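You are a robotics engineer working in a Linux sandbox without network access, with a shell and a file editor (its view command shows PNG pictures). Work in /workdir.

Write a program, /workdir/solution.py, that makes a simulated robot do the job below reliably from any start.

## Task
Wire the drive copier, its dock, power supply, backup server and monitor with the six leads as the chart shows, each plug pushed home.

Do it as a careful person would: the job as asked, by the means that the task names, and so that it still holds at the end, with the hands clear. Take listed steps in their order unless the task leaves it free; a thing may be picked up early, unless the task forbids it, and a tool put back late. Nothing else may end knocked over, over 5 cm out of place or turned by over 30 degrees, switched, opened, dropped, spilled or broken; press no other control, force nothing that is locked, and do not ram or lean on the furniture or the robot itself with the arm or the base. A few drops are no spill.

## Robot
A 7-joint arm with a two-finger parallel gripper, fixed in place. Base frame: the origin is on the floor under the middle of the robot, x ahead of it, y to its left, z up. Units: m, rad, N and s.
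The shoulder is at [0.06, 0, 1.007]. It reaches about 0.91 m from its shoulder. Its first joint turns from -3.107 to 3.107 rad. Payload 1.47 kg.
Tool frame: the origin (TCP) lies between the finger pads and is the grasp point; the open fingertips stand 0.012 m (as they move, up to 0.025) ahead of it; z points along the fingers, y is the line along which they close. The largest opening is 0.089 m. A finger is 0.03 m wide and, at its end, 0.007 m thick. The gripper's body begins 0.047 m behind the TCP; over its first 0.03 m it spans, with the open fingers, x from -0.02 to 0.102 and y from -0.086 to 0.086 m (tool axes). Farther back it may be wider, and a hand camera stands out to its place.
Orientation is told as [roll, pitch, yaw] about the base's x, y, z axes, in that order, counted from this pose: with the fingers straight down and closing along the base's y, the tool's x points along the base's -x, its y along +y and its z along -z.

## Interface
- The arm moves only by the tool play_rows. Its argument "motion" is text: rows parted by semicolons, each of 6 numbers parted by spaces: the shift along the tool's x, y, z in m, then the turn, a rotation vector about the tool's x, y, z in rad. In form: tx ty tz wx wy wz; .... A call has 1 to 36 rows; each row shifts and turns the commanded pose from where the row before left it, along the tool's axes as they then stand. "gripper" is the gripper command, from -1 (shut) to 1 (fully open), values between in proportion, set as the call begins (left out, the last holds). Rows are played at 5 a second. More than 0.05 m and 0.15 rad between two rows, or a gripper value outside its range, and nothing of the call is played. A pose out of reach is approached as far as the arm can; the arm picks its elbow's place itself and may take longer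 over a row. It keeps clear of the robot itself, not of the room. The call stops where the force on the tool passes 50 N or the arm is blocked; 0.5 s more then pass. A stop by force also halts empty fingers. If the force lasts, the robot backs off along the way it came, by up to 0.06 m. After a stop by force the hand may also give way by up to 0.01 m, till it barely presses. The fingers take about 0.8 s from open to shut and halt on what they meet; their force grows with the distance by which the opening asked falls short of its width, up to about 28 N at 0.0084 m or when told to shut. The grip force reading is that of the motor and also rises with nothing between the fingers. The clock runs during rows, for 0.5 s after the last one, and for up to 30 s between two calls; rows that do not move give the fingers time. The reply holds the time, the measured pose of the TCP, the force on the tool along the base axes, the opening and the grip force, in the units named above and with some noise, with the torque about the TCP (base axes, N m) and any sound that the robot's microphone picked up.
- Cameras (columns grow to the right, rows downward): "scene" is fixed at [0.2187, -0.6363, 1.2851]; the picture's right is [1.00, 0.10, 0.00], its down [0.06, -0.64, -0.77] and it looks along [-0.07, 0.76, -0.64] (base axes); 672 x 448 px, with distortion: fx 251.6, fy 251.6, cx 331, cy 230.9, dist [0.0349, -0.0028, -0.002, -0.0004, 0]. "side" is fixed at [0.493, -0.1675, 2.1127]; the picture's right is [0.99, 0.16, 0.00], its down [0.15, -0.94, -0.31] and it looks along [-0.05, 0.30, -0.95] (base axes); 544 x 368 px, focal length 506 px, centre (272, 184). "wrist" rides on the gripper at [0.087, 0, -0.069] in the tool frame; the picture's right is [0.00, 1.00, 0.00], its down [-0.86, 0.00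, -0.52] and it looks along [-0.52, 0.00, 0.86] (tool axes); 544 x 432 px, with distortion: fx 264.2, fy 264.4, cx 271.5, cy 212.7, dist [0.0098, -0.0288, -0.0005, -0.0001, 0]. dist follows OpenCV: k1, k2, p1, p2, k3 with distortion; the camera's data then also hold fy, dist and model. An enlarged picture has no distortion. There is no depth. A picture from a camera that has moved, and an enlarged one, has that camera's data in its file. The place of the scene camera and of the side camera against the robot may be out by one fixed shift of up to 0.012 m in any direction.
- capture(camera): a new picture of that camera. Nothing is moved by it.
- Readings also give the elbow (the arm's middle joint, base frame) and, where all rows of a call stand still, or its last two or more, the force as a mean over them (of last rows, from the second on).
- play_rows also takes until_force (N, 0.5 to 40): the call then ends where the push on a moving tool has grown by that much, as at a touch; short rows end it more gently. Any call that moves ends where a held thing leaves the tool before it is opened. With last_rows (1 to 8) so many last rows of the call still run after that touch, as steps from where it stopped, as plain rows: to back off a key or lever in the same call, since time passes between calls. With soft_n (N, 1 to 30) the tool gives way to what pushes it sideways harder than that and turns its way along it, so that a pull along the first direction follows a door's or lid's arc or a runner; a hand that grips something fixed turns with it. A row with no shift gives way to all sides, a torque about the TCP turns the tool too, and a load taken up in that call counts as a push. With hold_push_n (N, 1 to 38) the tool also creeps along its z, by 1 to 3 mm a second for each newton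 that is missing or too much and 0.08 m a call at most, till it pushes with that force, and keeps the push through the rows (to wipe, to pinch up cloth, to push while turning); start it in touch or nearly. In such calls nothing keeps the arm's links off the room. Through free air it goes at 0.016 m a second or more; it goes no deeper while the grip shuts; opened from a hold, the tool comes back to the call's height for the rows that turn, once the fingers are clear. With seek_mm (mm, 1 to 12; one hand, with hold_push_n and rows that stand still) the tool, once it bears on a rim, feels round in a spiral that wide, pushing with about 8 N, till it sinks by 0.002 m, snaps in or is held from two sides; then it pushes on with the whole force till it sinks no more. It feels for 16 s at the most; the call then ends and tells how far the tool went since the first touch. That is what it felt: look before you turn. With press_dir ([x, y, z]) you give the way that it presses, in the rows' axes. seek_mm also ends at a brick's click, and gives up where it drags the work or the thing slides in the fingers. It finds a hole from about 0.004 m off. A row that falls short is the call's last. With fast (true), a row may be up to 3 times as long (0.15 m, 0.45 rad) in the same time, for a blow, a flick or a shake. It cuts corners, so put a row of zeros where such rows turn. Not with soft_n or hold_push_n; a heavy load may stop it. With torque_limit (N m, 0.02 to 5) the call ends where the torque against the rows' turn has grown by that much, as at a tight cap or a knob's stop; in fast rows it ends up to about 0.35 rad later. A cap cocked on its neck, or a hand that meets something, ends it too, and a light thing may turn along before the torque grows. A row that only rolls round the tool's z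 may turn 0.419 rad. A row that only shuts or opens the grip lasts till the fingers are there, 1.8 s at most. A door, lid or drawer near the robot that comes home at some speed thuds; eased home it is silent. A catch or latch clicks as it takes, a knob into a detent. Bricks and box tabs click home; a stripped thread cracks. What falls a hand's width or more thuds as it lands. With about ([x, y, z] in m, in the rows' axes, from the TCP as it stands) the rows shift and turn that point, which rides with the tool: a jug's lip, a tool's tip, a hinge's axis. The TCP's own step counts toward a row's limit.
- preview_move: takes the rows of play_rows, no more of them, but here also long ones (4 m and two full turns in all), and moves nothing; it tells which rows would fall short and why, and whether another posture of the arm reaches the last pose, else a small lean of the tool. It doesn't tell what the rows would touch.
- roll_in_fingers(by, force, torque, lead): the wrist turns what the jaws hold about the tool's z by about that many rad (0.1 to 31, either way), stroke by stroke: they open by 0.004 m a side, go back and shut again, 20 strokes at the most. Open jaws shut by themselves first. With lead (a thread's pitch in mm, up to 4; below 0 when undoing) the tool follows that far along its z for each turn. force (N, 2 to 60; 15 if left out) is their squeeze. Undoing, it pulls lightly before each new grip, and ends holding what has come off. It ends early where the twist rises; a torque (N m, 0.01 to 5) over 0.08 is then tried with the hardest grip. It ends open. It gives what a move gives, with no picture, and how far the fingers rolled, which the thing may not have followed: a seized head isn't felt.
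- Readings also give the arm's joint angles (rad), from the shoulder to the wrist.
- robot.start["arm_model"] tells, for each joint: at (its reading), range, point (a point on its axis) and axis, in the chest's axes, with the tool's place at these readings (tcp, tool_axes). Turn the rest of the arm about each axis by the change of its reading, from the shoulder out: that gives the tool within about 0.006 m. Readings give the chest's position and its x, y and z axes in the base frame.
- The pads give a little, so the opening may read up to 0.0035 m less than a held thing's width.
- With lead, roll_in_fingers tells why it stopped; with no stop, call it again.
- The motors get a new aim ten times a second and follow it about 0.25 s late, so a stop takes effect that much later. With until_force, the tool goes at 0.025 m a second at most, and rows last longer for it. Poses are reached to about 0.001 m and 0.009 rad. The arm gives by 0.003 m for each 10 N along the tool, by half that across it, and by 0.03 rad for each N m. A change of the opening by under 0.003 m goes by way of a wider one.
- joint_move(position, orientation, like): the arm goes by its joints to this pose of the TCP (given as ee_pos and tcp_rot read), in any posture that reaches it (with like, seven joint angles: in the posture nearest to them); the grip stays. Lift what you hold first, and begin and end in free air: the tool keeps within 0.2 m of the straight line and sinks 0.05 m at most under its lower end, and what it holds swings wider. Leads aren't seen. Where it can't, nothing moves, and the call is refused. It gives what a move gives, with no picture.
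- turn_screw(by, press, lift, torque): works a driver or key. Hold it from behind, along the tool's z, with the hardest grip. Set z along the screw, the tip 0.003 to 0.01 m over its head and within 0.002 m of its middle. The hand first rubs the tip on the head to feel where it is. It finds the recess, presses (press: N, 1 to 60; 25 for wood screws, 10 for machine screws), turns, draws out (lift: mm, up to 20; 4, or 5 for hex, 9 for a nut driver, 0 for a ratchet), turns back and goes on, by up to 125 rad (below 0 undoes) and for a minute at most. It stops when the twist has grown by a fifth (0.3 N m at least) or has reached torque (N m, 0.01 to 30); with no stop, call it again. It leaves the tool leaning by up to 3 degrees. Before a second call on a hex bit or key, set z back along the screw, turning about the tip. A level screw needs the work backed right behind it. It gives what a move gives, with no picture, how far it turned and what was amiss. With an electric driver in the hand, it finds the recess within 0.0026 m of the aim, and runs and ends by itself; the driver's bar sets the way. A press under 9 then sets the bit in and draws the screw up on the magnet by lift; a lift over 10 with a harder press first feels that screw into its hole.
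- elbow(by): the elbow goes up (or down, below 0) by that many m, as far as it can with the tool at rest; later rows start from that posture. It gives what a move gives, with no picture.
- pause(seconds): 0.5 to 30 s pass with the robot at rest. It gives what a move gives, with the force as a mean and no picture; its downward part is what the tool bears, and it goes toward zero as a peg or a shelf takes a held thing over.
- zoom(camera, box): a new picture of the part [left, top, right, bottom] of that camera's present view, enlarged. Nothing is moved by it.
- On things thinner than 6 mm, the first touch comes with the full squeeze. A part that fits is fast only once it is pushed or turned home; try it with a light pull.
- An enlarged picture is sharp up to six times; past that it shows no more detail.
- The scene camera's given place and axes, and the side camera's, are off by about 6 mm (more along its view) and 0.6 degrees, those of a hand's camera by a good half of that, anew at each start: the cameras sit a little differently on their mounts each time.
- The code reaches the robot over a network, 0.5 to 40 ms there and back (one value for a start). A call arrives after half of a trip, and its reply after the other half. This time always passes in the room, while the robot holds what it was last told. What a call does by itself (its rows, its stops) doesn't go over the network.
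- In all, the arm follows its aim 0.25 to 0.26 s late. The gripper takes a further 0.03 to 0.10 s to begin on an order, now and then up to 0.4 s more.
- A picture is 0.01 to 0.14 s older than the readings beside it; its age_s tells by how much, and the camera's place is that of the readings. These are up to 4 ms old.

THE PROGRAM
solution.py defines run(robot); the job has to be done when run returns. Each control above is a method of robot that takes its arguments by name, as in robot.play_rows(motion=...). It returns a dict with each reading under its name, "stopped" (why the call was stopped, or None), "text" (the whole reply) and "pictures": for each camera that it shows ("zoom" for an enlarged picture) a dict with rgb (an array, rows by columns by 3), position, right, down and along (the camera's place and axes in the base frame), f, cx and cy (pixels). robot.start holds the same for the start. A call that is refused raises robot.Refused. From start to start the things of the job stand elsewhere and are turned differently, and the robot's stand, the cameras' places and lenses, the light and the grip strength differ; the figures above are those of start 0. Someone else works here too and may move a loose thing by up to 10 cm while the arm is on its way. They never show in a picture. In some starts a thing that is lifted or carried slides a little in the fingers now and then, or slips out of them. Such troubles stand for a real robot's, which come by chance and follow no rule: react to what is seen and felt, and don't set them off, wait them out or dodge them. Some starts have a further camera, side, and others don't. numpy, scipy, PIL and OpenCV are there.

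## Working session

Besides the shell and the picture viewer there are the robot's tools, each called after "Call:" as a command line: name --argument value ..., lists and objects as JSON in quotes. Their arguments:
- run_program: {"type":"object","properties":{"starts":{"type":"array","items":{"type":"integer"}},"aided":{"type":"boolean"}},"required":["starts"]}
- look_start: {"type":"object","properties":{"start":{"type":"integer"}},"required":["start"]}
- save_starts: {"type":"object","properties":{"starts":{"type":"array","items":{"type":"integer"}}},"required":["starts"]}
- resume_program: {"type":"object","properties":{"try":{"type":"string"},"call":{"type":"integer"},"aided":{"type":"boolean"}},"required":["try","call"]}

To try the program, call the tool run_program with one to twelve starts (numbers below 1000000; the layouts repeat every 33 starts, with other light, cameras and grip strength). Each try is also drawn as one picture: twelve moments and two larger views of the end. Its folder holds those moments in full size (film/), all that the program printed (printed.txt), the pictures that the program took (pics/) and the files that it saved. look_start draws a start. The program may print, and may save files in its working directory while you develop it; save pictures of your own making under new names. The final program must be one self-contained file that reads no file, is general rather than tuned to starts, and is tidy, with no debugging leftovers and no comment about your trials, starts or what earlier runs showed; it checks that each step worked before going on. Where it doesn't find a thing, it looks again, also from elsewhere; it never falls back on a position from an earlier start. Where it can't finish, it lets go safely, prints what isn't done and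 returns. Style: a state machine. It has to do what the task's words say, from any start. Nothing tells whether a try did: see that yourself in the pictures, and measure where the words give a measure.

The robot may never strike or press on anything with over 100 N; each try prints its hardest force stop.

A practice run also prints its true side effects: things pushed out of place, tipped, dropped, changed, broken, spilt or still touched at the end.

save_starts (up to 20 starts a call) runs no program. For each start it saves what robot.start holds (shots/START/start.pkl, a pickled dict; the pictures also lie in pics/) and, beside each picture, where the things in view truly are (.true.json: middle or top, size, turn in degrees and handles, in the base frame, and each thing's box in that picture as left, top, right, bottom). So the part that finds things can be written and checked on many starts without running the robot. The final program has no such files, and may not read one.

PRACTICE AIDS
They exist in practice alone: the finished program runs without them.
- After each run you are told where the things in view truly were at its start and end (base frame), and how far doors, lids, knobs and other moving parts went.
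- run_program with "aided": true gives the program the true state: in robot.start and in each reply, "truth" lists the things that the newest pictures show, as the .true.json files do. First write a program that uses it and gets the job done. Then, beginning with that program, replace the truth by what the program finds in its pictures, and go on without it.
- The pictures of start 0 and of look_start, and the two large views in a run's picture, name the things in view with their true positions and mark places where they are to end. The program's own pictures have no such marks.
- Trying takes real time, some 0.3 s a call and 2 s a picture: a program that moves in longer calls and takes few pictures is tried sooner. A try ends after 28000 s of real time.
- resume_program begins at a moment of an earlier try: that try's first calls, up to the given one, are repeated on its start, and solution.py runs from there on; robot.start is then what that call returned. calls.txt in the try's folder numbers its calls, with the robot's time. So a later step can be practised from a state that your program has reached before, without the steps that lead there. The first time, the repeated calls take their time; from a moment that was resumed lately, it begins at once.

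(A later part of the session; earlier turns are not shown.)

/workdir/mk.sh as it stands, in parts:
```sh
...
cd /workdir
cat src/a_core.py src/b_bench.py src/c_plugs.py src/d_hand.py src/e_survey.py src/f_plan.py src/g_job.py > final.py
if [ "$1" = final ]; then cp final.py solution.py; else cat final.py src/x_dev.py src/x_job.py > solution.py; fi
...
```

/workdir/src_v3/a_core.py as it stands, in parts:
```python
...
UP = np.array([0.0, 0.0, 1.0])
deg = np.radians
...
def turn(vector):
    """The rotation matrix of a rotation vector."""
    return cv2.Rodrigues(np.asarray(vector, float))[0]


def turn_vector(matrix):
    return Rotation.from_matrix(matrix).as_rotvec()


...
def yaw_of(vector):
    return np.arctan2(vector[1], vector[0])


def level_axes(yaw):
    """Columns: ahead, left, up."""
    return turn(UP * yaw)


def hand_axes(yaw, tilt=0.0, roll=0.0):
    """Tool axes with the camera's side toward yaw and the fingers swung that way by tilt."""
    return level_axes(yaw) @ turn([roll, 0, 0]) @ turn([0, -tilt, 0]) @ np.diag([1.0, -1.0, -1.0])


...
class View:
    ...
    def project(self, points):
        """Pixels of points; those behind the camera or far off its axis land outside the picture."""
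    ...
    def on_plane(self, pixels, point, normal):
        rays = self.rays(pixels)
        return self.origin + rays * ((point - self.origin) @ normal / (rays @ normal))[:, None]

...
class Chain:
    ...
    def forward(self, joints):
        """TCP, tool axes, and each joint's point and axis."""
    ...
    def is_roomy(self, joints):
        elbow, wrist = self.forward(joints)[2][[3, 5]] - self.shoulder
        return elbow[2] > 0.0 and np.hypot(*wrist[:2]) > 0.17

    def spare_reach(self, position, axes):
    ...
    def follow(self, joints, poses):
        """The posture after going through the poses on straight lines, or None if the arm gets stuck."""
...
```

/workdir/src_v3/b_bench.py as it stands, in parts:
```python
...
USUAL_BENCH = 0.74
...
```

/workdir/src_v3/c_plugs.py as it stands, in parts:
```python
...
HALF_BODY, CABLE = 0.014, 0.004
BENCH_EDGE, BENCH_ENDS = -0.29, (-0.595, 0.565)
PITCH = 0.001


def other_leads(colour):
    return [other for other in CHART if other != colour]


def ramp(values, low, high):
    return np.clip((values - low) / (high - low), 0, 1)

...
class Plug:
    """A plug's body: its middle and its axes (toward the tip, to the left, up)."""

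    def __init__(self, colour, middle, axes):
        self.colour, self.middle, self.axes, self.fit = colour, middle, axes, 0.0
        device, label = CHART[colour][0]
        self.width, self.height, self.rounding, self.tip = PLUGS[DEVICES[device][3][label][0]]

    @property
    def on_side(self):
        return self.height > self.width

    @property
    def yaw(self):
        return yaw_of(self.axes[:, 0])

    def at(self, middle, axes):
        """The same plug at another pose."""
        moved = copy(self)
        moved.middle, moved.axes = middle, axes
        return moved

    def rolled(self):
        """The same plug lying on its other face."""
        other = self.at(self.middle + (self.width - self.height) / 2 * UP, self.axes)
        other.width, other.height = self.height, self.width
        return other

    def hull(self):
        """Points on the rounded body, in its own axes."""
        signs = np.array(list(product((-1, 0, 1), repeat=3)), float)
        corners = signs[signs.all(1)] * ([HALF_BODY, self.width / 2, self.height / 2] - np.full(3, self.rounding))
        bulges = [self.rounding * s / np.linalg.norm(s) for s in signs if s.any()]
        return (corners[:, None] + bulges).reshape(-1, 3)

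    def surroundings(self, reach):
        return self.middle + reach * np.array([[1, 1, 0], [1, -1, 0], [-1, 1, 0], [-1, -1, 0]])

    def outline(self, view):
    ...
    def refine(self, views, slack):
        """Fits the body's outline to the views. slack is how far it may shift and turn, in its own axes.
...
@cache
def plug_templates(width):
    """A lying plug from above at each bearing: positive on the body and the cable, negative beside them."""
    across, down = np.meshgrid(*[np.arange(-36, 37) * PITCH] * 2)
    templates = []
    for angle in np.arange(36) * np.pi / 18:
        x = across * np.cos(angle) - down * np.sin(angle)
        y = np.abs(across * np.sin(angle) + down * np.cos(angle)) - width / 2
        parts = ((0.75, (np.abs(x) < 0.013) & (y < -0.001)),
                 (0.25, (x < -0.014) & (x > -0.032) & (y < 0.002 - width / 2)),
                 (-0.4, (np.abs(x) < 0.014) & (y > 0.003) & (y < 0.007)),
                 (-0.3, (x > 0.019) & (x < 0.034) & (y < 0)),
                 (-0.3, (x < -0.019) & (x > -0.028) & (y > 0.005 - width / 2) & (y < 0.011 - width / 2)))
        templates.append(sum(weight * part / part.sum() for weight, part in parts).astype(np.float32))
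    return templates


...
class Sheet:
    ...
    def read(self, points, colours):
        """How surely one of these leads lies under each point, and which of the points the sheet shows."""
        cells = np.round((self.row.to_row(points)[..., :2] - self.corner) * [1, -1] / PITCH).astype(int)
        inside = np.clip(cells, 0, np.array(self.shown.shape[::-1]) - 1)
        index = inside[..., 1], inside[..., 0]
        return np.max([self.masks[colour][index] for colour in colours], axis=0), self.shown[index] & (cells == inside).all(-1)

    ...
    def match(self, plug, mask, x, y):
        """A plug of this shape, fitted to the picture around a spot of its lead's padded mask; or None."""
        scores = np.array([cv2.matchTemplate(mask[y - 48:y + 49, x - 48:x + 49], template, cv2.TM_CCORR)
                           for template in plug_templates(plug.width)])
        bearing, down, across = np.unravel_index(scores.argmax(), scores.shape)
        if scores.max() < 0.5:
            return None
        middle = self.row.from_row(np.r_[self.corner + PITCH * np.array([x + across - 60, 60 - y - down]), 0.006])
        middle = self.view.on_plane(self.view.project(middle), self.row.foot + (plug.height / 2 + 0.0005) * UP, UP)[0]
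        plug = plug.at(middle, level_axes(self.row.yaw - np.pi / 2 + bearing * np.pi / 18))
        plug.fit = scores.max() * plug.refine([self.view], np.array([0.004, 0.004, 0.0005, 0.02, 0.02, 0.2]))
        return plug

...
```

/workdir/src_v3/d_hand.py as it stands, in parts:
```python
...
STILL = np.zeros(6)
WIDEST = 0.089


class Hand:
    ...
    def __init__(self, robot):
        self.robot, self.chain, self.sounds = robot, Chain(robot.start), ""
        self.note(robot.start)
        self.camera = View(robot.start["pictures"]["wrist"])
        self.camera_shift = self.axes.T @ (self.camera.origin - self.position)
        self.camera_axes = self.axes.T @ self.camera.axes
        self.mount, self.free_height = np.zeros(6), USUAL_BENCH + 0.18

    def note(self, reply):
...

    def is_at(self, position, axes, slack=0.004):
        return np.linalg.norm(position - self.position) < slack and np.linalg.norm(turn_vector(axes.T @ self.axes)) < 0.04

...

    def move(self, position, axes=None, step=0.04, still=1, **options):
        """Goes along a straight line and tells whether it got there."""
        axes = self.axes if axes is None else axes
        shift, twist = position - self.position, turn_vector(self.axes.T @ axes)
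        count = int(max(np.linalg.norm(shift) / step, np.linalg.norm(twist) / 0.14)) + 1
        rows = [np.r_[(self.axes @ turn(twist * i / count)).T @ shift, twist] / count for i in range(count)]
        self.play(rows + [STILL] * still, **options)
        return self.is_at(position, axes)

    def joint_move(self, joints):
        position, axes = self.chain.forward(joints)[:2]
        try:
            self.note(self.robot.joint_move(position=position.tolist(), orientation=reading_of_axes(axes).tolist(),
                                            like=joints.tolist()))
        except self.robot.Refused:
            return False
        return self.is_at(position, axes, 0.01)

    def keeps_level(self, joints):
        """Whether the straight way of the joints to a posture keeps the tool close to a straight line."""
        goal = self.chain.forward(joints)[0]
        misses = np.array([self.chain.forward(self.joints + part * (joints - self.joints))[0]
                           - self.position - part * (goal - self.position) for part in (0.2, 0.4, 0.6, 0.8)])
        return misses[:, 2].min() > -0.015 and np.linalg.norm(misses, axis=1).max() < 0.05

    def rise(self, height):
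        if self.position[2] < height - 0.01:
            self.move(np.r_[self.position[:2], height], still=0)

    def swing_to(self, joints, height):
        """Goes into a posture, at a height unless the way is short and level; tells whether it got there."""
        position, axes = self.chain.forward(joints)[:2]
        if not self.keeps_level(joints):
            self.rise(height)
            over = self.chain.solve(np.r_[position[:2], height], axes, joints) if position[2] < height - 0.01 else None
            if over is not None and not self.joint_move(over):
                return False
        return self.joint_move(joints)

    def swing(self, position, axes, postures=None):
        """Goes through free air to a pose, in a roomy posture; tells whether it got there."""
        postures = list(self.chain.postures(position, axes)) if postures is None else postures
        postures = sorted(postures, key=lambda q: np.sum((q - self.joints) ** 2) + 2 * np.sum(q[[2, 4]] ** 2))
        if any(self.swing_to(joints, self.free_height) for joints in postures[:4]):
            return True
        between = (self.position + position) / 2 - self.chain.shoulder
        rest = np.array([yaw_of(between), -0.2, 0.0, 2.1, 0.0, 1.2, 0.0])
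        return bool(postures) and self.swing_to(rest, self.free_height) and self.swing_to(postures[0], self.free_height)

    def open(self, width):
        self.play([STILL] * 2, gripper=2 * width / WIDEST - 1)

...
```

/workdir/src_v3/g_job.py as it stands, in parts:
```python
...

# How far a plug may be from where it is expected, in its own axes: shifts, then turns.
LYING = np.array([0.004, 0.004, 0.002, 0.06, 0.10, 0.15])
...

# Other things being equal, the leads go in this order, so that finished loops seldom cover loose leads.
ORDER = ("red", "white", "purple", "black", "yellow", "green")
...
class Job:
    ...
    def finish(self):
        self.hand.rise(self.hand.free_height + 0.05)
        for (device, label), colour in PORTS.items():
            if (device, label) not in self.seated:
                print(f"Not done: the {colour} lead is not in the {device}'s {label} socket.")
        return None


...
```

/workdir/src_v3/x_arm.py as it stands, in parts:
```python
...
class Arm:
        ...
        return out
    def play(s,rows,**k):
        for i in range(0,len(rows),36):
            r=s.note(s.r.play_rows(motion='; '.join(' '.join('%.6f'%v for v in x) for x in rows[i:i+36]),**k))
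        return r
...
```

```bash
cd /workdir && python3 - <<'EOF'
import re
def sub(path, old, new, count=1):
    s=open(path).read()
    assert s.count(old)>=1, (path, old[:60])
    open(path,'w').write(s.replace(old,new) if count==0 else s.replace(old,new,count))
def between(path, a, b, new):
    s=open(path).read(); i=s.index(a); j=s.index(b,i) if b else len(s)
    open(path,'w').write(s[:i]+new+s[j:])

# core
sub('src/a_core.py','''        return elbow[2] > 0.0 and np.hypot(*wrist[:2]) > 0.17
''','''        return elbow[2] > 0.0 and np.hypot(*wrist[:2]) > 0.17 and (joints[3] < 2.85 or joints[5] > -0.2)
''')

# plugs
sub('src/c_plugs.py','''    def at(self, middle, axes):''','''    @property
    def pitch(self):
        return np.arcsin(self.axes[2, 0])

    @property
    def roll(self):
        return np.arctan2(self.axes[2, 1], self.axes[2, 2])

    def at(self, middle, axes):''')
between('src/c_plugs.py','    def rolled(self):','    def hull(self):','''    def rolled(self):
        """The same plug with its width and height exchanged."""
        other = copy(self)
        other.width, other.height = self.height, self.width
        return other

    def upright(self):
        """The same pose, told by the face that is nearest to the top."""
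        quarters = round(self.roll / (np.pi / 2))
        return (self.rolled() if quarters % 2 else self).at(self.middle, self.axes @ turn([-quarters * np.pi / 2, 0, 0]))

    def resting_height(self, axes):
        """How high the middle is when the plug touches the bench at this attitude."""
        return -min((self.hull() @ axes[2]).min(), (HALF_BODY + self.tip) * axes[2, 0] - 0.002)

''')
sub('src/c_plugs.py','''

@cache
def plug_templates''','''
    def in_any_attitude(self, views, bench):
        """The plug as it fits the views best if its cable may have propped it up or rolled it over."""
        guesses, rolls = [], (0, 30, -30) if self.width == self.height else (0, 30, -30, 60, -60, 90)
        for pitch, roll, lift in product((0, -18, -36, 15), rolls, (0.0, 0.008)):
            axes = level_axes(self.yaw, deg(pitch), deg(roll))
            middle = views[0].on_plane(views[0].project(self.middle), bench + (self.resting_height(axes) + lift) * UP, UP)[0]
            guesses.append(self.at(middle, axes))
            guesses[-1].refine(views, PROPPED)
        return max((guess.upright() for guess in guesses), key=lambda plug: plug.fit - 0.04 * (abs(plug.pitch) + abs(plug.roll)))


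@cache
def plug_templates''')
sub('src/c_plugs.py','''PITCH = 0.001
''','''PITCH = 0.001

# How far a plug may be from where it is expected, in its own axes: shifts, then turns.
SKETCHED = np.array([0.004, 0.004, 0.0005, 0.02, 0.02, 0.20])
LYING = np.array([0.004, 0.004, 0.002, 0.06, 0.10, 0.15])
PROPPED = np.array([0.004, 0.004, 0.004, 0.25, 0.20, 0.15])
SLIDING = np.array([0.004, 0.0007, 0.004, 0.01, 0.12, 0.015])
SEATED = np.array([0.003, 0.001, 0.0005, 0.03, 0.08, 0.12])
''')
sub('src/c_plugs.py','np.array([0.004, 0.004, 0.0005, 0.02, 0.02, 0.2]))','SKETCHED)')
between('src/g_job.py','# How far a plug may be','# Other things being','')
between('src/a_core.py','def level_axes(yaw):','def hand_axes','''def level_axes(yaw, pitch=0.0, roll=0.0):
    """Columns: ahead, left, up. Pitch raises the first and roll the second."""
    axes = turn(UP * yaw)
    return axes @ turn([0, -pitch, 0]) @ turn([roll, 0, 0]) if pitch or roll else axes


''')

# hand
between('src/d_hand.py','    def is_at(','    def play(','''    def is_at(self, position, axes, slack=0.003):
        return np.linalg.norm(position - self.position) < slack and np.linalg.norm(turn_vector(axes.T @ self.axes)) < 0.04

''')
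between('src/d_hand.py','    def move(','    def joint_move(','''    def move(self, position, axes=None, step=0.04, still=1, **options):
        """Goes along a straight line, mending a miss once, and tells whether it got there."""
        axes = self.axes if axes is None else axes
        for _ in range(2):
            shift, twist = position - self.position, turn_vector(self.axes.T @ axes)
            count = int(max(np.linalg.norm(shift) / step, np.linalg.norm(twist) / 0.14)) + 1
            rows = [np.r_[(self.axes @ turn(twist * i / count)).T @ shift, twist] / count for i in range(count)]
            if self.play(rows + [STILL] * still, **options)["stopped"] or self.is_at(position, axes):
                break
        return self.is_at(position, axes, 0.005)

''')
between('src/d_hand.py','    def keeps_level(','    def open(','''    def rise(self, height):
        if self.position[2] < height - 0.01:
            self.move(np.r_[self.position[:2], height], still=0)

    def swing_to(self, joints):
        """Goes into a posture from above, and tells whether it got there. A wide swing goes higher if it can."""
        position, axes = self.chain.forward(joints)[:2]
        for height in self.free_height + np.array([0.06, 0.0] if np.abs(joints - self.joints).max() > 2 else [0.0]):
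            over = self.chain.follow(joints, [(np.r_[position[:2], max(height, position[2])], axes)])
            if over is not None:
                self.rise(height)
                return self.joint_move(over) and (position[2] > height - 0.002 or self.move(position, axes, still=0))
        return False

    def swing(self, position, axes, postures=None):
        """Goes through free air to a pose, in a roomy posture; tells whether it got there."""
        postures = list(self.chain.postures(position, axes)) if postures is None else postures
        postures = sorted(postures, key=lambda q: np.sum((q - self.joints) ** 2) + 2 * np.sum(q[[2, 4]] ** 2))
        if any(self.swing_to(joints) for joints in postures[:4]):
            return True
        between = (self.position + position) / 2 - self.chain.shoulder
        rest = np.array([yaw_of(between), -0.2, 0.0, 2.1, 0.0, 1.2, 0.0])
        return bool(postures) and self.swing_to(rest) and self.swing_to(postures[0])

''')
sub('src/d_hand.py','''        self.mount, self.free_height = np.zeros(6), USUAL_BENCH + 0.18
''','''        self.mount = np.zeros(6)
''')
sub('src/d_hand.py','self.free_height','FREE_HEIGHT',0)
sub('src/d_hand.py','WIDEST = 0.089\n','WIDEST = 0.089\nFREE_HEIGHT = USUAL_BENCH + 0.18\n')
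sub('src/g_job.py','self.hand.free_height','FREE_HEIGHT')
EOF
cat src/x_arm.py | head -20; cat t_case.py
```

```text
import pickle,time
np.set_printoptions(suppress=True,linewidth=200,precision=4)
class Arm:
    def __init__(s,robot):
        s.r=robot; s.note(robot.start); s.log=[]; s.chain=Chain(robot.start)
    def note(s,r):
        s.last=r; s.p=np.array(r['ee_pos']); s.R=axes_of_reading(r['tcp_rot']); return r
    def rows(s,p,R,step=0.045,tn=0.14):
        w=turn_vector(s.R.T@R)
        n=max(1,int(np.ceil(max(np.linalg.norm(p-s.p)/step,np.linalg.norm(w)/tn))))
        out=[];Rc=s.R.copy()
        for i in range(n):
            out.append(np.r_[Rc.T@(p-s.p)/n,w/n]); Rc=Rc@turn(w/n)
        return out
    def play(s,rows,**k):
        for i in range(0,len(rows),36):
            r=s.note(s.r.play_rows(motion='; '.join(' '.join('%.6f'%v for v in x) for x in rows[i:i+36]),**k))
        return r
    def say(s,tag,p=None,R=None):
        r=s.last
# t_case.py RUN k:colour ... : finder + planner on logged picks
from p import *
import time
def case(D,run,k,col,verbose=True):
    row=D['row']; st=pickle.load(open('shots/%d/start.pkl'%(int(run.split('start')[1])%33),'rb')); chain=Chain(st)
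    S=[Sheet(v,row) for v in D['surveys'][k]]; kk=-1; V=[]
    for m,n in zip(D['marks'],D['marks'][1:]):
        kk+=m[0]=='survey'
        if kk==k and m[0]=='inspect': V=D['views'][m[1]:n[1]]
    L=open(glob.glob('runs/'+run)[0]+'/dev.txt').read().split('STATE survey'); seated=[]
    for part in L[1:k+1]:
        if 'STATE release' in part: seated.append(eval(part.split('= chose')[1].split('\n')[0].split('fit ')[1][5:].replace('side','')))
    sock=lambda d,l: Device(d,row.foot+DEVICES[d][0]*row.right,row.yaw).socket(l)
    loose={c:[p for p in distinct([p for sh in S for p in sh.plugs(c)]) if row.to_row(p.middle)[1]<-0.012][:2-sum(PORTS[s]==c for s in seated)] for c in CHART}
    colour=[c for c in CHART if c[0]==col][0]; txt='%s/%d '%(run[-3:],k)
    for p in loose[colour]:
        room=Room(row,[row.to_row(sock(*s))[0] for s in seated],[o for ps in loose.values() for o in ps if o is not p])
        txt+='| %s y%.0f %.2f%s'%((row.to_row(p.middle)[:2]*1e3).round(),np.degrees(wrap(p.yaw-row.yaw)),p.fit,' side'*p.on_side); sheets=S
        if V and np.linalg.norm(V[0].on_plane(V[0].size/2,row.foot,UP)[0]-p.middle)<0.025:
            shapes=sorted((p,p.rolled()),key=lambda s:s.on_side); fits=[s.refine(V,LYING) for s in shapes]; p=shapes[int(fits[1]>fits[0]+0.1)]
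            txt+=' stereo %.2f/%.2f'%tuple(fits); sheets=[Sheet(V[0],row)]+S
        port=[q for q in CHART[colour] if q not in seated][-1]; t=time.time()
        P=Planner(chain,room,sheets,p,sock(*port),[]); pl=P.by_body(4.3,1) or P.by_cable() or P.by_body(np.inf,1)
        txt+=' tangle %.2f trace %d'%(entanglement(sheets,p),len(trace(sheets,p)))
        if pl is None: txt+=' NONE'
        else:
            g=pl.grasp; s=g.style; txt+=' t%.0f s%.0f c%.1f '%(*np.degrees([s.tilt,s.skew]),g.cost)
            txt+='pull %s by %s'%((row.to_row(g.plug.middle)[:2]*1e3).round(),(row.to_row(row.foot+pl.pull)[:2]*1e3).round()) if pl.pull is not None else 'direct' if pl.place is None else 'via %s y%.0f'%((row.to_row(pl.place.middle)*1e3).round(),np.degrees(wrap(pl.place.yaw-row.yaw)))
        txt+=' %.0fs '%(time.time()-t)
    print(txt,flush=True)
if __name__=='__main__':
    for a in sys.argv[1:]:
        if ':' not in a: run=a; D=loadlog(run)
        else: case(D,run,int(a.split(':')[0]),a.split(':')[1])
```

```bash
cd /workdir && wc -l src/*.py && cat src/a_core.py
```

```text
   196 src/a_core.py
   207 src/b_bench.py
   318 src/c_plugs.py
   115 src/d_hand.py
    54 src/e_survey.py
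   299 src/f_plan.py
   374 src/g_job.py
    46 src/x_arm.py
    32 src/x_dev.py
    32 src/x_e1.py
    16 src/x_e2.py
    20 src/x_e3.py
    11 src/x_e4.py
    16 src/x_e5.py
    56 src/x_job.py
    19 src/x_s2.py
    87 src/x_survey.py
  1898 total
from collections import Counter, namedtuple
from copy import copy
from functools import cache, cached_property
from heapq import heappop, heappush
from itertools import islice, product, takewhile

import cv2
import numpy as np
from scipy.optimize import least_squares
from scipy.spatial.transform import Rotation

UP = np.array([0.0, 0.0, 1.0])
deg = np.radians


# ---------------------------------------------------------------- geometry

def turn(vector):
    """The rotation matrix of a rotation vector."""
    return cv2.Rodrigues(np.asarray(vector, float))[0]


def turn_vector(matrix):
    return Rotation.from_matrix(matrix).as_rotvec()


def wrap(angle):
    return (angle + np.pi) % (2 * np.pi) - np.pi


def heading(yaw):
    return np.array([np.cos(yaw), np.sin(yaw), 0.0])


def yaw_of(vector):
    return np.arctan2(vector[1], vector[0])


def level_axes(yaw, pitch=0.0, roll=0.0):
    """Columns: ahead, left, up. Pitch raises the first and roll the second."""
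    axes = turn(UP * yaw)
    return axes @ turn([0, -pitch, 0]) @ turn([roll, 0, 0]) if pitch or roll else axes


def hand_axes(yaw, tilt=0.0, roll=0.0):
    """Tool axes with the camera's side toward yaw and the fingers swung that way by tilt."""
    return level_axes(yaw) @ turn([roll, 0, 0]) @ turn([0, -tilt, 0]) @ np.diag([1.0, -1.0, -1.0])


TOOL_AT_ZERO = np.diag([-1.0, 1.0, -1.0])


def axes_of_reading(angles):
    return Rotation.from_euler("xyz", angles).as_matrix() @ TOOL_AT_ZERO


def reading_of_axes(axes):
    return Rotation.from_matrix(axes @ TOOL_AT_ZERO).as_euler("xyz")


class View:
    """A picture with its camera. mount is the camera's shift and turn against its given place."""

    def __init__(self, picture, mount=None):
        self.rgb = np.ascontiguousarray(picture["rgb"])
        self.size = np.array(self.rgb.shape[1::-1])
        self.focal = np.array([picture["f"], picture.get("fy", picture["f"])], float)
        self.centre = np.array([picture["cx"], picture["cy"]], float) - 0.5
        self.dist = np.array(picture.get("dist", np.zeros(5)), float)
        self.given_origin = np.array(picture["position"], float)
        u, _, vt = np.linalg.svd(np.array([picture[k] for k in ("right", "down", "along")], float).T)
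        self.given_axes = u @ vt
        self.set_mount(np.zeros(6) if mount is None else mount)

    def set_mount(self, mount):
        self.origin = self.given_origin + self.given_axes @ mount[:3]
        self.axes = self.given_axes @ turn(mount[3:])

    def project(self, points):
        """Pixels of points; those behind the camera or far off its axis land outside the picture."""
        local = (np.asarray(points) - self.origin) @ self.axes
        depth = np.maximum(local[..., 2], 1e-6)
        x, y = local[..., 0] / depth, local[..., 1] / depth
        if self.dist.any():
            k1, k2, p1, p2, k3 = self.dist
            r2 = np.minimum(x * x + y * y, 2.7)
            gain = 1 + r2 * (k1 + r2 * (k2 + r2 * k3))
            xy = np.clip(x * y, -2.7, 2.7)
            x, y = (x * gain + 2 * p1 * xy + p2 * (r2 + 2 * np.minimum(x * x, 2.7)),
                    y * gain + 2 * p2 * xy + p1 * (r2 + 2 * np.minimum(y * y, 2.7)))
        return np.clip(np.stack([x, y], -1) * self.focal + self.centre, -9999, 9999)

    def rays(self, pixels):
        flat = (np.asarray(pixels, float).reshape(-1, 1, 2) - self.centre) / self.focal
        if self.dist.any():
            flat = cv2.undistortPoints(flat, np.eye(3), self.dist)
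        return np.c_[flat[:, 0], np.ones(len(flat))] @ self.axes.T

    def on_plane(self, pixels, point, normal):
        rays = self.rays(pixels)
        return self.origin + rays * ((point - self.origin) @ normal / (rays @ normal))[:, None]

    def pixel_size(self, point):
        return (point - self.origin) @ self.axes[:, 2] / self.focal[0]

    def shows(self, pixels, margin=0):
        return ((pixels >= margin) & (pixels <= self.size - 1 - margin)).all(-1)

    def sample(self, points, image=None):
        """The picture at a grid of points, and which of them it shows."""
        pixels = self.project(points).astype(np.float32)
        image = self.rgb if image is None else image
        values = cv2.remap(image, pixels, None, cv2.INTER_LINEAR, borderMode=cv2.BORDER_REPLICATE)
        return values, self.shows(pixels)


def grid(origin, across, down):
    """Points origin + across[j] + down[i]."""
    return origin + down[:, None, :] + across[None, :, :]


ARM_LENGTH, WRIST_LENGTH, WRIST_OFFSET = 0.646, 0.247, 0.076


class Chain:
    """The arm's kinematics, to choose postures and to tell what is within reach."""

    def __init__(self, start):
        model, chest = start["arm_model"], np.array(start["chest position"])
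        self.at, self.range = np.array(model["at"]), np.array(model["range"])
        self.points = np.array(model["point"]) + chest
        self.directions = np.array([a / np.linalg.norm(a) for a in model["axis"]])
        self.tcp, self.tool_axes = np.array(model["tcp"]) + chest, np.array(model["tool_axes"]).T
        self.shoulder = self.points[1]

    def forward(self, joints):
        """TCP, tool axes, and each joint's point and axis."""
        rotation, shift, points, directions = np.eye(3), np.zeros(3), [], []
        for point, direction, change in zip(self.points, self.directions, joints - self.at):
            points.append(rotation @ point + shift)
            directions.append(rotation @ direction)
            step = turn(direction * change)
            shift = shift + rotation @ (point - step @ point)
            rotation = rotation @ step
        return rotation @ self.tcp + shift, rotation @ self.tool_axes, np.array(points), np.array(directions)

    def solve(self, position, axes, joints, steps=30):
        """Joint angles for a pose, searched from joints on, or None."""
        joints = np.array(joints, float)
        low, high = self.range[:, 0] + 0.15, self.range[:, 1] - 0.15
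        for _ in range(steps):
            tcp, tool, points, directions = self.forward(joints)
            error = np.r_[position - tcp, 0.3 * turn_vector(axes @ tool.T)]
            if np.linalg.norm(error) < 3e-4:
                return joints
            jacobian = np.r_[np.cross(directions, tcp - points).T, 0.3 * directions.T]
            for _ in range(2):
                step = jacobian.T @ np.linalg.solve(jacobian @ jacobian.T + 1e-4 * np.eye(6), error)
                jacobian[:, (joints <= low) & (step < 0) | (joints >= high) & (step > 0)] = 0
            joints = np.clip(joints + step * min(1.0, 0.3 / max(np.abs(step).max(), 1e-9)), low, high)
        return None

    def is_roomy(self, joints):
        elbow, wrist = self.forward(joints)[2][[3, 5]] - self.shoulder
        return elbow[2] > 0.0 and np.hypot(*wrist[:2]) > 0.17 and (joints[3] < 2.85 or joints[5] > -0.2)

    def spare_reach(self, position, axes):
        """How much farther the arm could stretch at a pose."""
        wrist = position - WRIST_LENGTH * axes[:, 2] - self.shoulder
        along = wrist @ axes[:, 2]
        return ARM_LENGTH - np.hypot(along, np.sqrt(wrist @ wrist - along ** 2) - WRIST_OFFSET)

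    def postures(self, position, axes):
        """Yields roomy elbow-up postures for a pose, the plainest first."""
        if self.spare_reach(position, axes) < 0:
            return
        wrist = position - WRIST_LENGTH * axes[:, 2] - self.shoulder
        twist = wrap(yaw_of(wrist) - yaw_of(np.cross(UP, axes[:, 1])))
        for swing, bend in ((0.0, 0.8), (0.0, -0.8), (0.6, 0.8), (-0.6, 0.8), (0.6, -0.8), (-0.6, -0.8)):
            for roll in (twist, -twist) if abs(twist) > 2.3 else (twist,):
                seed = [yaw_of(wrist) - swing, 0.4, swing, 1.9, 0.0, bend, np.clip(roll, -2.7, 2.7)]
                joints = self.solve(position, axes, seed)
                if joints is not None and self.is_roomy(joints):
                    yield joints

    def follow(self, joints, poses):
        """The posture after going through the poses on straight lines, or None if the arm gets stuck."""
        for position, axes in poses:
            start, tool = self.forward(joints)[:2]
            twist = turn_vector(tool.T @ axes)
            count = int(max(np.linalg.norm(position - start) / 0.1, np.linalg.norm(twist) / 0.4)) + 1
            for part in np.arange(1, count + 1) / count:
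                joints = self.solve(start + part * (position - start), tool @ turn(part * twist), joints, 12)
                if joints is None or not self.is_roomy(joints):
                    return None
        return joints
```

```bash
cd /workdir && cat src/c_plugs.py
```

```text
# ---------------------------------------------------------------- the leads and their plugs

# The chart: each lead's two sockets, the left one first.
CHART = {
    "red": (("dock", "OLD"), ("copier", "SOURCE")),
    "green": (("dock", "NEW"), ("copier", "TARGET")),
    "white": (("dock", "POWER"), ("supply", "DOCK")),
    "black": (("supply", "COPIER"), ("copier", "POWER")),
    "yellow": (("copier", "NETWORK"), ("server", "NETWORK")),
    "purple": (("copier", "SCREEN"), ("monitor", "SCREEN")),
}
HUES = {"red": (2, 22), "yellow": (60, 30), "green": (138, 42), "purple": (272, 30)}

# Each kind of plug: its body's width, height and rounding, and the length of its metal tip.
PLUGS = {"usb": (0.017, 0.011, 0.0015, 0.009), "barrel": (0.012, 0.012, 0.0036, 0.010),
         "network": (0.015, 0.013, 0.0015, 0.013), "video": (0.021, 0.011, 0.0015, 0.009)}
HALF_BODY, CABLE = 0.014, 0.004
BENCH_EDGE, BENCH_ENDS = -0.29, (-0.595, 0.565)
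PITCH = 0.001

# How far a plug may be from where it is expected, in its own axes: shifts, then turns.
SKETCHED = np.array([0.004, 0.004, 0.0005, 0.02, 0.02, 0.20])
LYING = np.array([0.004, 0.004, 0.002, 0.06, 0.10, 0.15])
PROPPED = np.array([0.004, 0.004, 0.004, 0.25, 0.20, 0.15])
SLIDING = np.array([0.004, 0.0007, 0.004, 0.01, 0.12, 0.015])
SEATED = np.array([0.003, 0.001, 0.0005, 0.03, 0.08, 0.12])


def other_leads(colour):
    return [other for other in CHART if other != colour]


def ramp(values, low, high):
    return np.clip((values - low) / (high - low), 0, 1)


def tint(rgb, colour):
    """How saturated the pixels are in a lead's hue."""
    hue, saturation, value = cv2.split(cv2.cvtColor(rgb.astype(np.float32), cv2.COLOR_RGB2HSV))
    middle, spread = HUES[colour]
    return saturation * value / (value + 15) * ramp(np.abs((hue - middle + 180) % 360 - 180), spread, 0.6 * spread)


class Plug:
    """A plug's body: its middle and its axes (toward the tip, to the left, up)."""

    def __init__(self, colour, middle, axes):
        self.colour, self.middle, self.axes, self.fit = colour, middle, axes, 0.0
        device, label = CHART[colour][0]
        self.width, self.height, self.rounding, self.tip = PLUGS[DEVICES[device][3][label][0]]

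    @property
    def on_side(self):
        return self.height > self.width

    @property
    def yaw(self):
        return yaw_of(self.axes[:, 0])

    @property
    def pitch(self):
        return np.arcsin(self.axes[2, 0])

    @property
    def roll(self):
        return np.arctan2(self.axes[2, 1], self.axes[2, 2])

    def at(self, middle, axes):
        """The same plug at another pose."""
        moved = copy(self)
        moved.middle, moved.axes = middle, axes
        return moved

    def rolled(self):
        """The same plug with its width and height exchanged."""
        other = copy(self)
        other.width, other.height = self.height, self.width
        return other

    def upright(self):
        """The same pose, told by the face that is nearest to the top."""
        quarters = round(self.roll / (np.pi / 2))
        return (self.rolled() if quarters % 2 else self).at(self.middle, self.axes @ turn([-quarters * np.pi / 2, 0, 0]))

    def resting_height(self, axes):
        """How high the middle is when the plug touches the bench at this attitude."""
        return -min((self.hull() @ axes[2]).min(), (HALF_BODY + self.tip) * axes[2, 0] - 0.002)

    def hull(self):
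        """Points on the rounded body, in its own axes."""
        signs = np.array(list(product((-1, 0, 1), repeat=3)), float)
        corners = signs[signs.all(1)] * ([HALF_BODY, self.width / 2, self.height / 2] - np.full(3, self.rounding))
        bulges = [self.rounding * s / np.linalg.norm(s) for s in signs if s.any()]
        return (corners[:, None] + bulges).reshape(-1, 3)

    def surroundings(self, reach):
        return self.middle + reach * np.array([[1, 1, 0], [1, -1, 0], [-1, 1, 0], [-1, -1, 0]])

    def outline(self, view):
        """Points along the body's outline in a view (in its own axes), with the outward directions in the picture."""
        hull = self.hull()
        pixels = view.project(self.middle + hull @ self.axes.T).astype(np.float32)
        order = cv2.convexHull(pixels, returnPoints=False)[:, 0]
        order = np.r_[order, order[0]]
        steps = np.diff(pixels[order], axis=0)
        lengths = np.maximum(np.linalg.norm(steps, axis=1), 1e-6)
        run = np.r_[0, np.cumsum(lengths)]
        marks = (np.arange(80) + 0.5) / 80 * run[-1]
        points = np.array([np.interp(marks, run, values) for values in hull[order].T]).T
        edges = np.searchsorted(run, marks) - 1
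        return points, (steps[:, ::-1] * [1, -1] / lengths[:, None])[edges]

    def contrast(self, view):
        """A picture that is higher on this plug than around it."""
        if self.colour in HUES:
            return 2 * tint(view.rgb, self.colour)
        if self.colour == "white":
            return np.log(view.rgb.min(2).astype(np.float32) + 10)
        return -0.7 * np.log(view.rgb.max(2).astype(np.float32) + 10)

    def edges(self, view, image, reach):
        """The outline's points that have an edge within reach: point, outward direction, the edge's pixel."""
        size = view.pixel_size(self.middle)
        points, normals = self.outline(view)
        pixels = view.project(self.middle + points @ self.axes.T)
        parts = np.linspace(-1, 1, 61)
        probes = pixels[:, None] + parts[:, None] * (reach / size + 1) * normals[:, None]
        inner, outer = (cv2.remap(image, (probes + side * max(0.0003 / size, 1.0) * normals[:, None]).astype(np.float32),
                                  None, cv2.INTER_LINEAR, borderMode=cv2.BORDER_REPLICATE) for side in (-1, 1))
        best = np.arange(len(points)), ((inner - outer) * (1 - 0.3 * np.abs(parts))).argmax(1)
        sharp = ((inner - outer)[best] > 0.08) & view.shows(pixels, 2)
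        return points[sharp], normals[sharp], probes[best][sharp]

    def refine(self, views, slack):
        """Fits the body's outline to the views. slack is how far it may shift and turn, in its own axes.

        Sets and gives the share of the outline that lies on an edge.
        """
        middle, axes, x = self.middle, self.axes, np.zeros(7)
        sizes = [view.pixel_size(middle) for view in views]
        images = [cv2.GaussianBlur(self.contrast(view), (0, 0), max(0.0002 / size, 0.6)) for view, size in zip(views, sizes)]

        def misses(x):
            self.middle, self.axes = middle + axes @ (x[:3] * slack[:3]), axes @ turn(x[3:6] * slack[3:])
            return np.concatenate([(((view.project(self.middle + points @ self.axes.T) - pixels) * normals).sum(1) + x[6]) * size
                                   for view, size, (points, normals, pixels) in zip(views, sizes, edges)])

        for reach in (0.004, 0.003, 0.002, 0.001, 0.001):
            edges = [self.edges(view, image, reach) for view, image in zip(views, images)]
            noise = 0.2 * (reach + max(sizes))
            slopes = np.array([misses(x + 0.01 * unit) - misses(x) for unit in np.eye(7)]).T / 0.01
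            for _ in range(4):
                errors = misses(x)
                weighted = slopes.T * 0.3 / (noise ** 2 + errors ** 2)
                x = x - np.linalg.solve(weighted @ slopes + np.eye(7), weighted @ errors + x)
            errors = misses(x)
        self.fit = np.sum(np.abs(errors) < 0.0004 + 0.3 * max(sizes)) / (80 * len(views))
        return self.fit

    def in_any_attitude(self, views, bench):
        """The plug as it fits the views best if its cable may have propped it up or rolled it over."""
        guesses, rolls = [], (0, 30, -30) if self.width == self.height else (0, 30, -30, 60, -60, 90)
        for pitch, roll, lift in product((0, -18, -36, 15), rolls, (0.0, 0.008)):
            axes = level_axes(self.yaw, deg(pitch), deg(roll))
            middle = views[0].on_plane(views[0].project(self.middle), bench + (self.resting_height(axes) + lift) * UP, UP)[0]
            guesses.append(self.at(middle, axes))
            guesses[-1].refine(views, PROPPED)
        return max((guess.upright() for guess in guesses), key=lambda plug: plug.fit - 0.04 * (abs(plug.pitch) + abs(plug.roll)))


@cache
def plug_templates(width):
    """A lying plug from above at each bearing: positive on the body and the cable, negative beside them."""
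    across, down = np.meshgrid(*[np.arange(-36, 37) * PITCH] * 2)
    templates = []
    for angle in np.arange(36) * np.pi / 18:
        x = across * np.cos(angle) - down * np.sin(angle)
        y = np.abs(across * np.sin(angle) + down * np.cos(angle)) - width / 2
        parts = ((0.75, (np.abs(x) < 0.013) & (y < -0.001)),
                 (0.25, (x < -0.014) & (x > -0.032) & (y < 0.002 - width / 2)),
                 (-0.4, (np.abs(x) < 0.014) & (y > 0.003) & (y < 0.007)),
                 (-0.3, (x > 0.019) & (x < 0.034) & (y < 0)),
                 (-0.3, (x < -0.019) & (x > -0.028) & (y > 0.005 - width / 2) & (y < 0.011 - width / 2)))
        templates.append(sum(weight * part / part.sum() for weight, part in parts).astype(np.float32))
    return templates


def local_mean(rgb, counted, size, otherwise=128):
    """The mean colour of the counted pixels around each pixel."""
    weight = counted[..., None] * np.ones(3, np.float32)
    return (cv2.blur(rgb * weight, (size, size)) + 0.001 * (otherwise + 0.5)) / (cv2.blur(weight, (size, size)) + 0.001)


class Sheet:
    """The bench in front of the row as a view shows it, drawn from straight above, with a mask for each lead."""

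    def __init__(self, view, row):
        self.view, self.row = view, row
        corners = row.to_row(view.on_plane(view.size * [[0, 0], [0, 1], [1, 0], [1, 1]], row.foot, UP))
        left, right = np.clip([corners[:, 0].min(), corners[:, 0].max()], *BENCH_ENDS)
        near, far = np.clip([corners[:, 1].min(), corners[:, 1].max()], BENCH_EDGE - 0.03, 0.0)
        places, depths = np.meshgrid(np.arange(left, right + 0.002, PITCH), np.arange(far, near - 0.002, -PITCH))
        self.corner = np.array([left, far])
        rgb, self.shown = view.sample(row.from_row(np.stack([places, depths, np.full_like(places, 0.006)], -1)))
        bench = self.shown & (depths > BENCH_EDGE + 0.004) & (depths < -0.006)
        for place, _, _, _ in DEVICES.values():
            bench &= (np.abs(places - place) > 0.016) | (depths < -0.028)
        ground = cv2.medianBlur(np.where(bench[..., None], rgb, local_mean(rgb, bench, 91)).astype(np.uint8), 61)
        bare = bench & (np.abs(rgb / np.maximum(ground, 1) - 1.02).max(2) < 0.14)
        relative = rgb / local_mean(rgb, bare, 41, ground)
        self.masks = {colour: ramp(tint(150 * relative, colour), 0.12, 0.26) * self.shown for colour in HUES}
        plain = (bench | self.shown & (depths < BENCH_EDGE + 0.005)) * (1 - np.max(list(self.masks.values()), axis=0))
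        self.masks["white"] = ramp(relative.min(2), 1.07, 1.18) * plain
        self.masks["black"] = cv2.morphologyEx(ramp(relative.max(2), 0.68, 0.48) * plain, cv2.MORPH_OPEN, np.ones((3, 3)))
        self.on_bench = depths > BENCH_EDGE + 0.004

    def read(self, points, colours):
        """How surely one of these leads lies under each point, and which of the points the sheet shows."""
        cells = np.round((self.row.to_row(points)[..., :2] - self.corner) * [1, -1] / PITCH).astype(int)
        inside = np.clip(cells, 0, np.array(self.shown.shape[::-1]) - 1)
        index = inside[..., 1], inside[..., 0]
        return np.max([self.masks[colour][index] for colour in colours], axis=0), self.shown[index] & (cells == inside).all(-1)

    def outermost(self, colour):
        """The place at which a lead comes nearest to the bench's edge, as a plug that points outward; or None."""
        count, labels, sizes, _ = cv2.connectedComponentsWithStats((self.masks[colour] * self.on_bench > 0.7).astype(np.uint8))
        down, across = np.nonzero(np.isin(labels, [label for label in range(1, count) if sizes[label, cv2.CC_STAT_AREA] > 120]))
        if len(down) == 0:
            return None
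        point = self.row.from_row(np.r_[self.corner + PITCH * np.array([across[-1], -down[-1]]), 0.006])
        ends = [Plug(colour, point + 0.018 * heading(yaw), level_axes(yaw)) for yaw in self.row.yaw + deg([180, 130, 230, 90, 270])]
        return max(ends, key=lambda end: len(trace([self], end)))

    def match(self, plug, mask, x, y):
        """A plug of this shape, fitted to the picture around a spot of its lead's padded mask; or None."""
        scores = np.array([cv2.matchTemplate(mask[y - 48:y + 49, x - 48:x + 49], template, cv2.TM_CCORR)
                           for template in plug_templates(plug.width)])
        bearing, down, across = np.unravel_index(scores.argmax(), scores.shape)
        if scores.max() < 0.5:
            return None
        middle = self.row.from_row(np.r_[self.corner + PITCH * np.array([x + across - 60, 60 - y - down]), 0.006])
        middle = self.view.on_plane(self.view.project(middle), self.row.foot + (plug.height / 2 + 0.0005) * UP, UP)[0]
        plug = plug.at(middle, level_axes(self.row.yaw - np.pi / 2 + bearing * np.pi / 18))
        plug.fit = scores.max() * plug.refine([self.view], SKETCHED)
        return plug

    def plugs(self, colour):
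        """The plugs of a lead that seem to lie here, flat or on a side."""
        found, mask = [], np.pad(self.masks[colour].astype(np.float32), 48)
        mask = (mask + 3 * cv2.morphologyEx(mask, cv2.MORPH_CLOSE, np.ones((7, 7)))) / 4
        flat = Plug(colour, self.row.foot, np.eye(3))
        shapes = [flat, flat.rolled()] if flat.width - flat.height > 0.003 else [flat]
        solid = cv2.blur(mask, (9, 9))
        solid = cv2.GaussianBlur(solid, (0, 0), 4) * (solid > 0.7) * np.pad(self.on_bench, 48)
        for _ in range(10):
            _, fill, _, (x, y) = cv2.minMaxLoc(solid)
            if fill == 0:
                break
            cv2.circle(solid, (x, y), 13, 0, -1)
            for shape in shapes:
                plug = self.match(shape, mask, x, y)
                if plug is not None:
                    found.append(plug)
                    if plug.fit > 0.75:
                        break
        return found


def distinct(plugs):
    """The plugs that fit well, the best first, without repeats."""
    kept = []
    for plug in sorted(plugs, key=lambda plug: -plug.fit):
        if plug.fit > 0.4 and all(np.linalg.norm(plug.middle - other.middle) > 0.012 + 0.01 * (plug.fit < 0.6) for other in kept):
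            kept.append(plug)
    return kept


def cover(sheets, points, colours):
    """How surely one of these leads lies under each point, by the first of the sheets that shows it."""
    values = np.zeros(points.shape[:-1])
    for sheet in reversed(sheets):
        read, shown = sheet.read(points, colours)
        values[shown] = read[shown]
    return values


def trace(sheets, plug, length=0.4):
    """Points 5 mm apart along the cable behind a plug, as far as the sheets show it."""
    points, yaw, gap = [plug.middle - 0.018 * plug.axes[:, 0]], plug.yaw + np.pi, 0
    swings = deg(np.arange(-40, 41, 5))
    feeler = np.array(list(product((0.004, 0.007, 0.010, 0.013), (-0.0015, 0, 0.0015), [0])))
    while len(points) < length / 0.005 and gap < 8:
        probes = points[-1] + np.array([feeler @ level_axes(yaw + swing).T for swing in swings])
        own, others = (cover(sheets, probes, colours).mean(1) for colours in ([plug.colour], other_leads(plug.colour)))
        best = np.argmax(own + 0.15 * others - 0.2 * np.abs(swings))
        yaw, gap = yaw + swings[best], gap + 1 if own[best] < 0.35 else 0
        points.append(points[-1] + 0.005 * heading(yaw))
    points = np.array(points[:len(points) - gap])
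    points[:, 2] = sheets[0].row.foot[2] + CABLE / 2
    return points


def entanglement(sheets, plug):
    """From 0 to 1: how surely a cable lies over a plug or just behind it, where the fingers would trap it."""
    tail = trace(sheets, plug, 0.045)
    knots = np.r_[[plug.middle + 0.012 * plug.axes[:, 0]], tail]
    run = np.r_[0, np.cumsum(np.linalg.norm(np.diff(knots, axis=0), axis=1))]
    spine = np.array([np.interp(np.arange(0, run[-1], 0.001), run, values) for values in knots.T]).T
    flanks = [spine + side * (plug.width / 2 + 0.004) * plug.axes[:, 1] for side in (-1, 1)]
    bare = 1 - cover(sheets, spine, [plug.colour])
    over = [min(np.convolve(cover(sheets, spine, [colour]) * bare, np.ones(3) / 3).max(),
                max(cover(sheets, flank, [colour]).max() for flank in flanks)) for colour in other_leads(plug.colour)]
    sides = [plug.middle + np.arange(-0.014, 0.024, 0.001)[:, None] * plug.axes[:, 0]
             + side * (plug.width / 2 + 0.005) * plug.axes[:, 1] for side in (-1, 1)]
    across = [min(cover(sheets, side, [colour]).max() for side in sides) * (0.8 if colour == plug.colour else 0.3) for colour in CHART]
    return float(max(ramp(np.array(over), 0.3, 0.7).max(), *across))
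```

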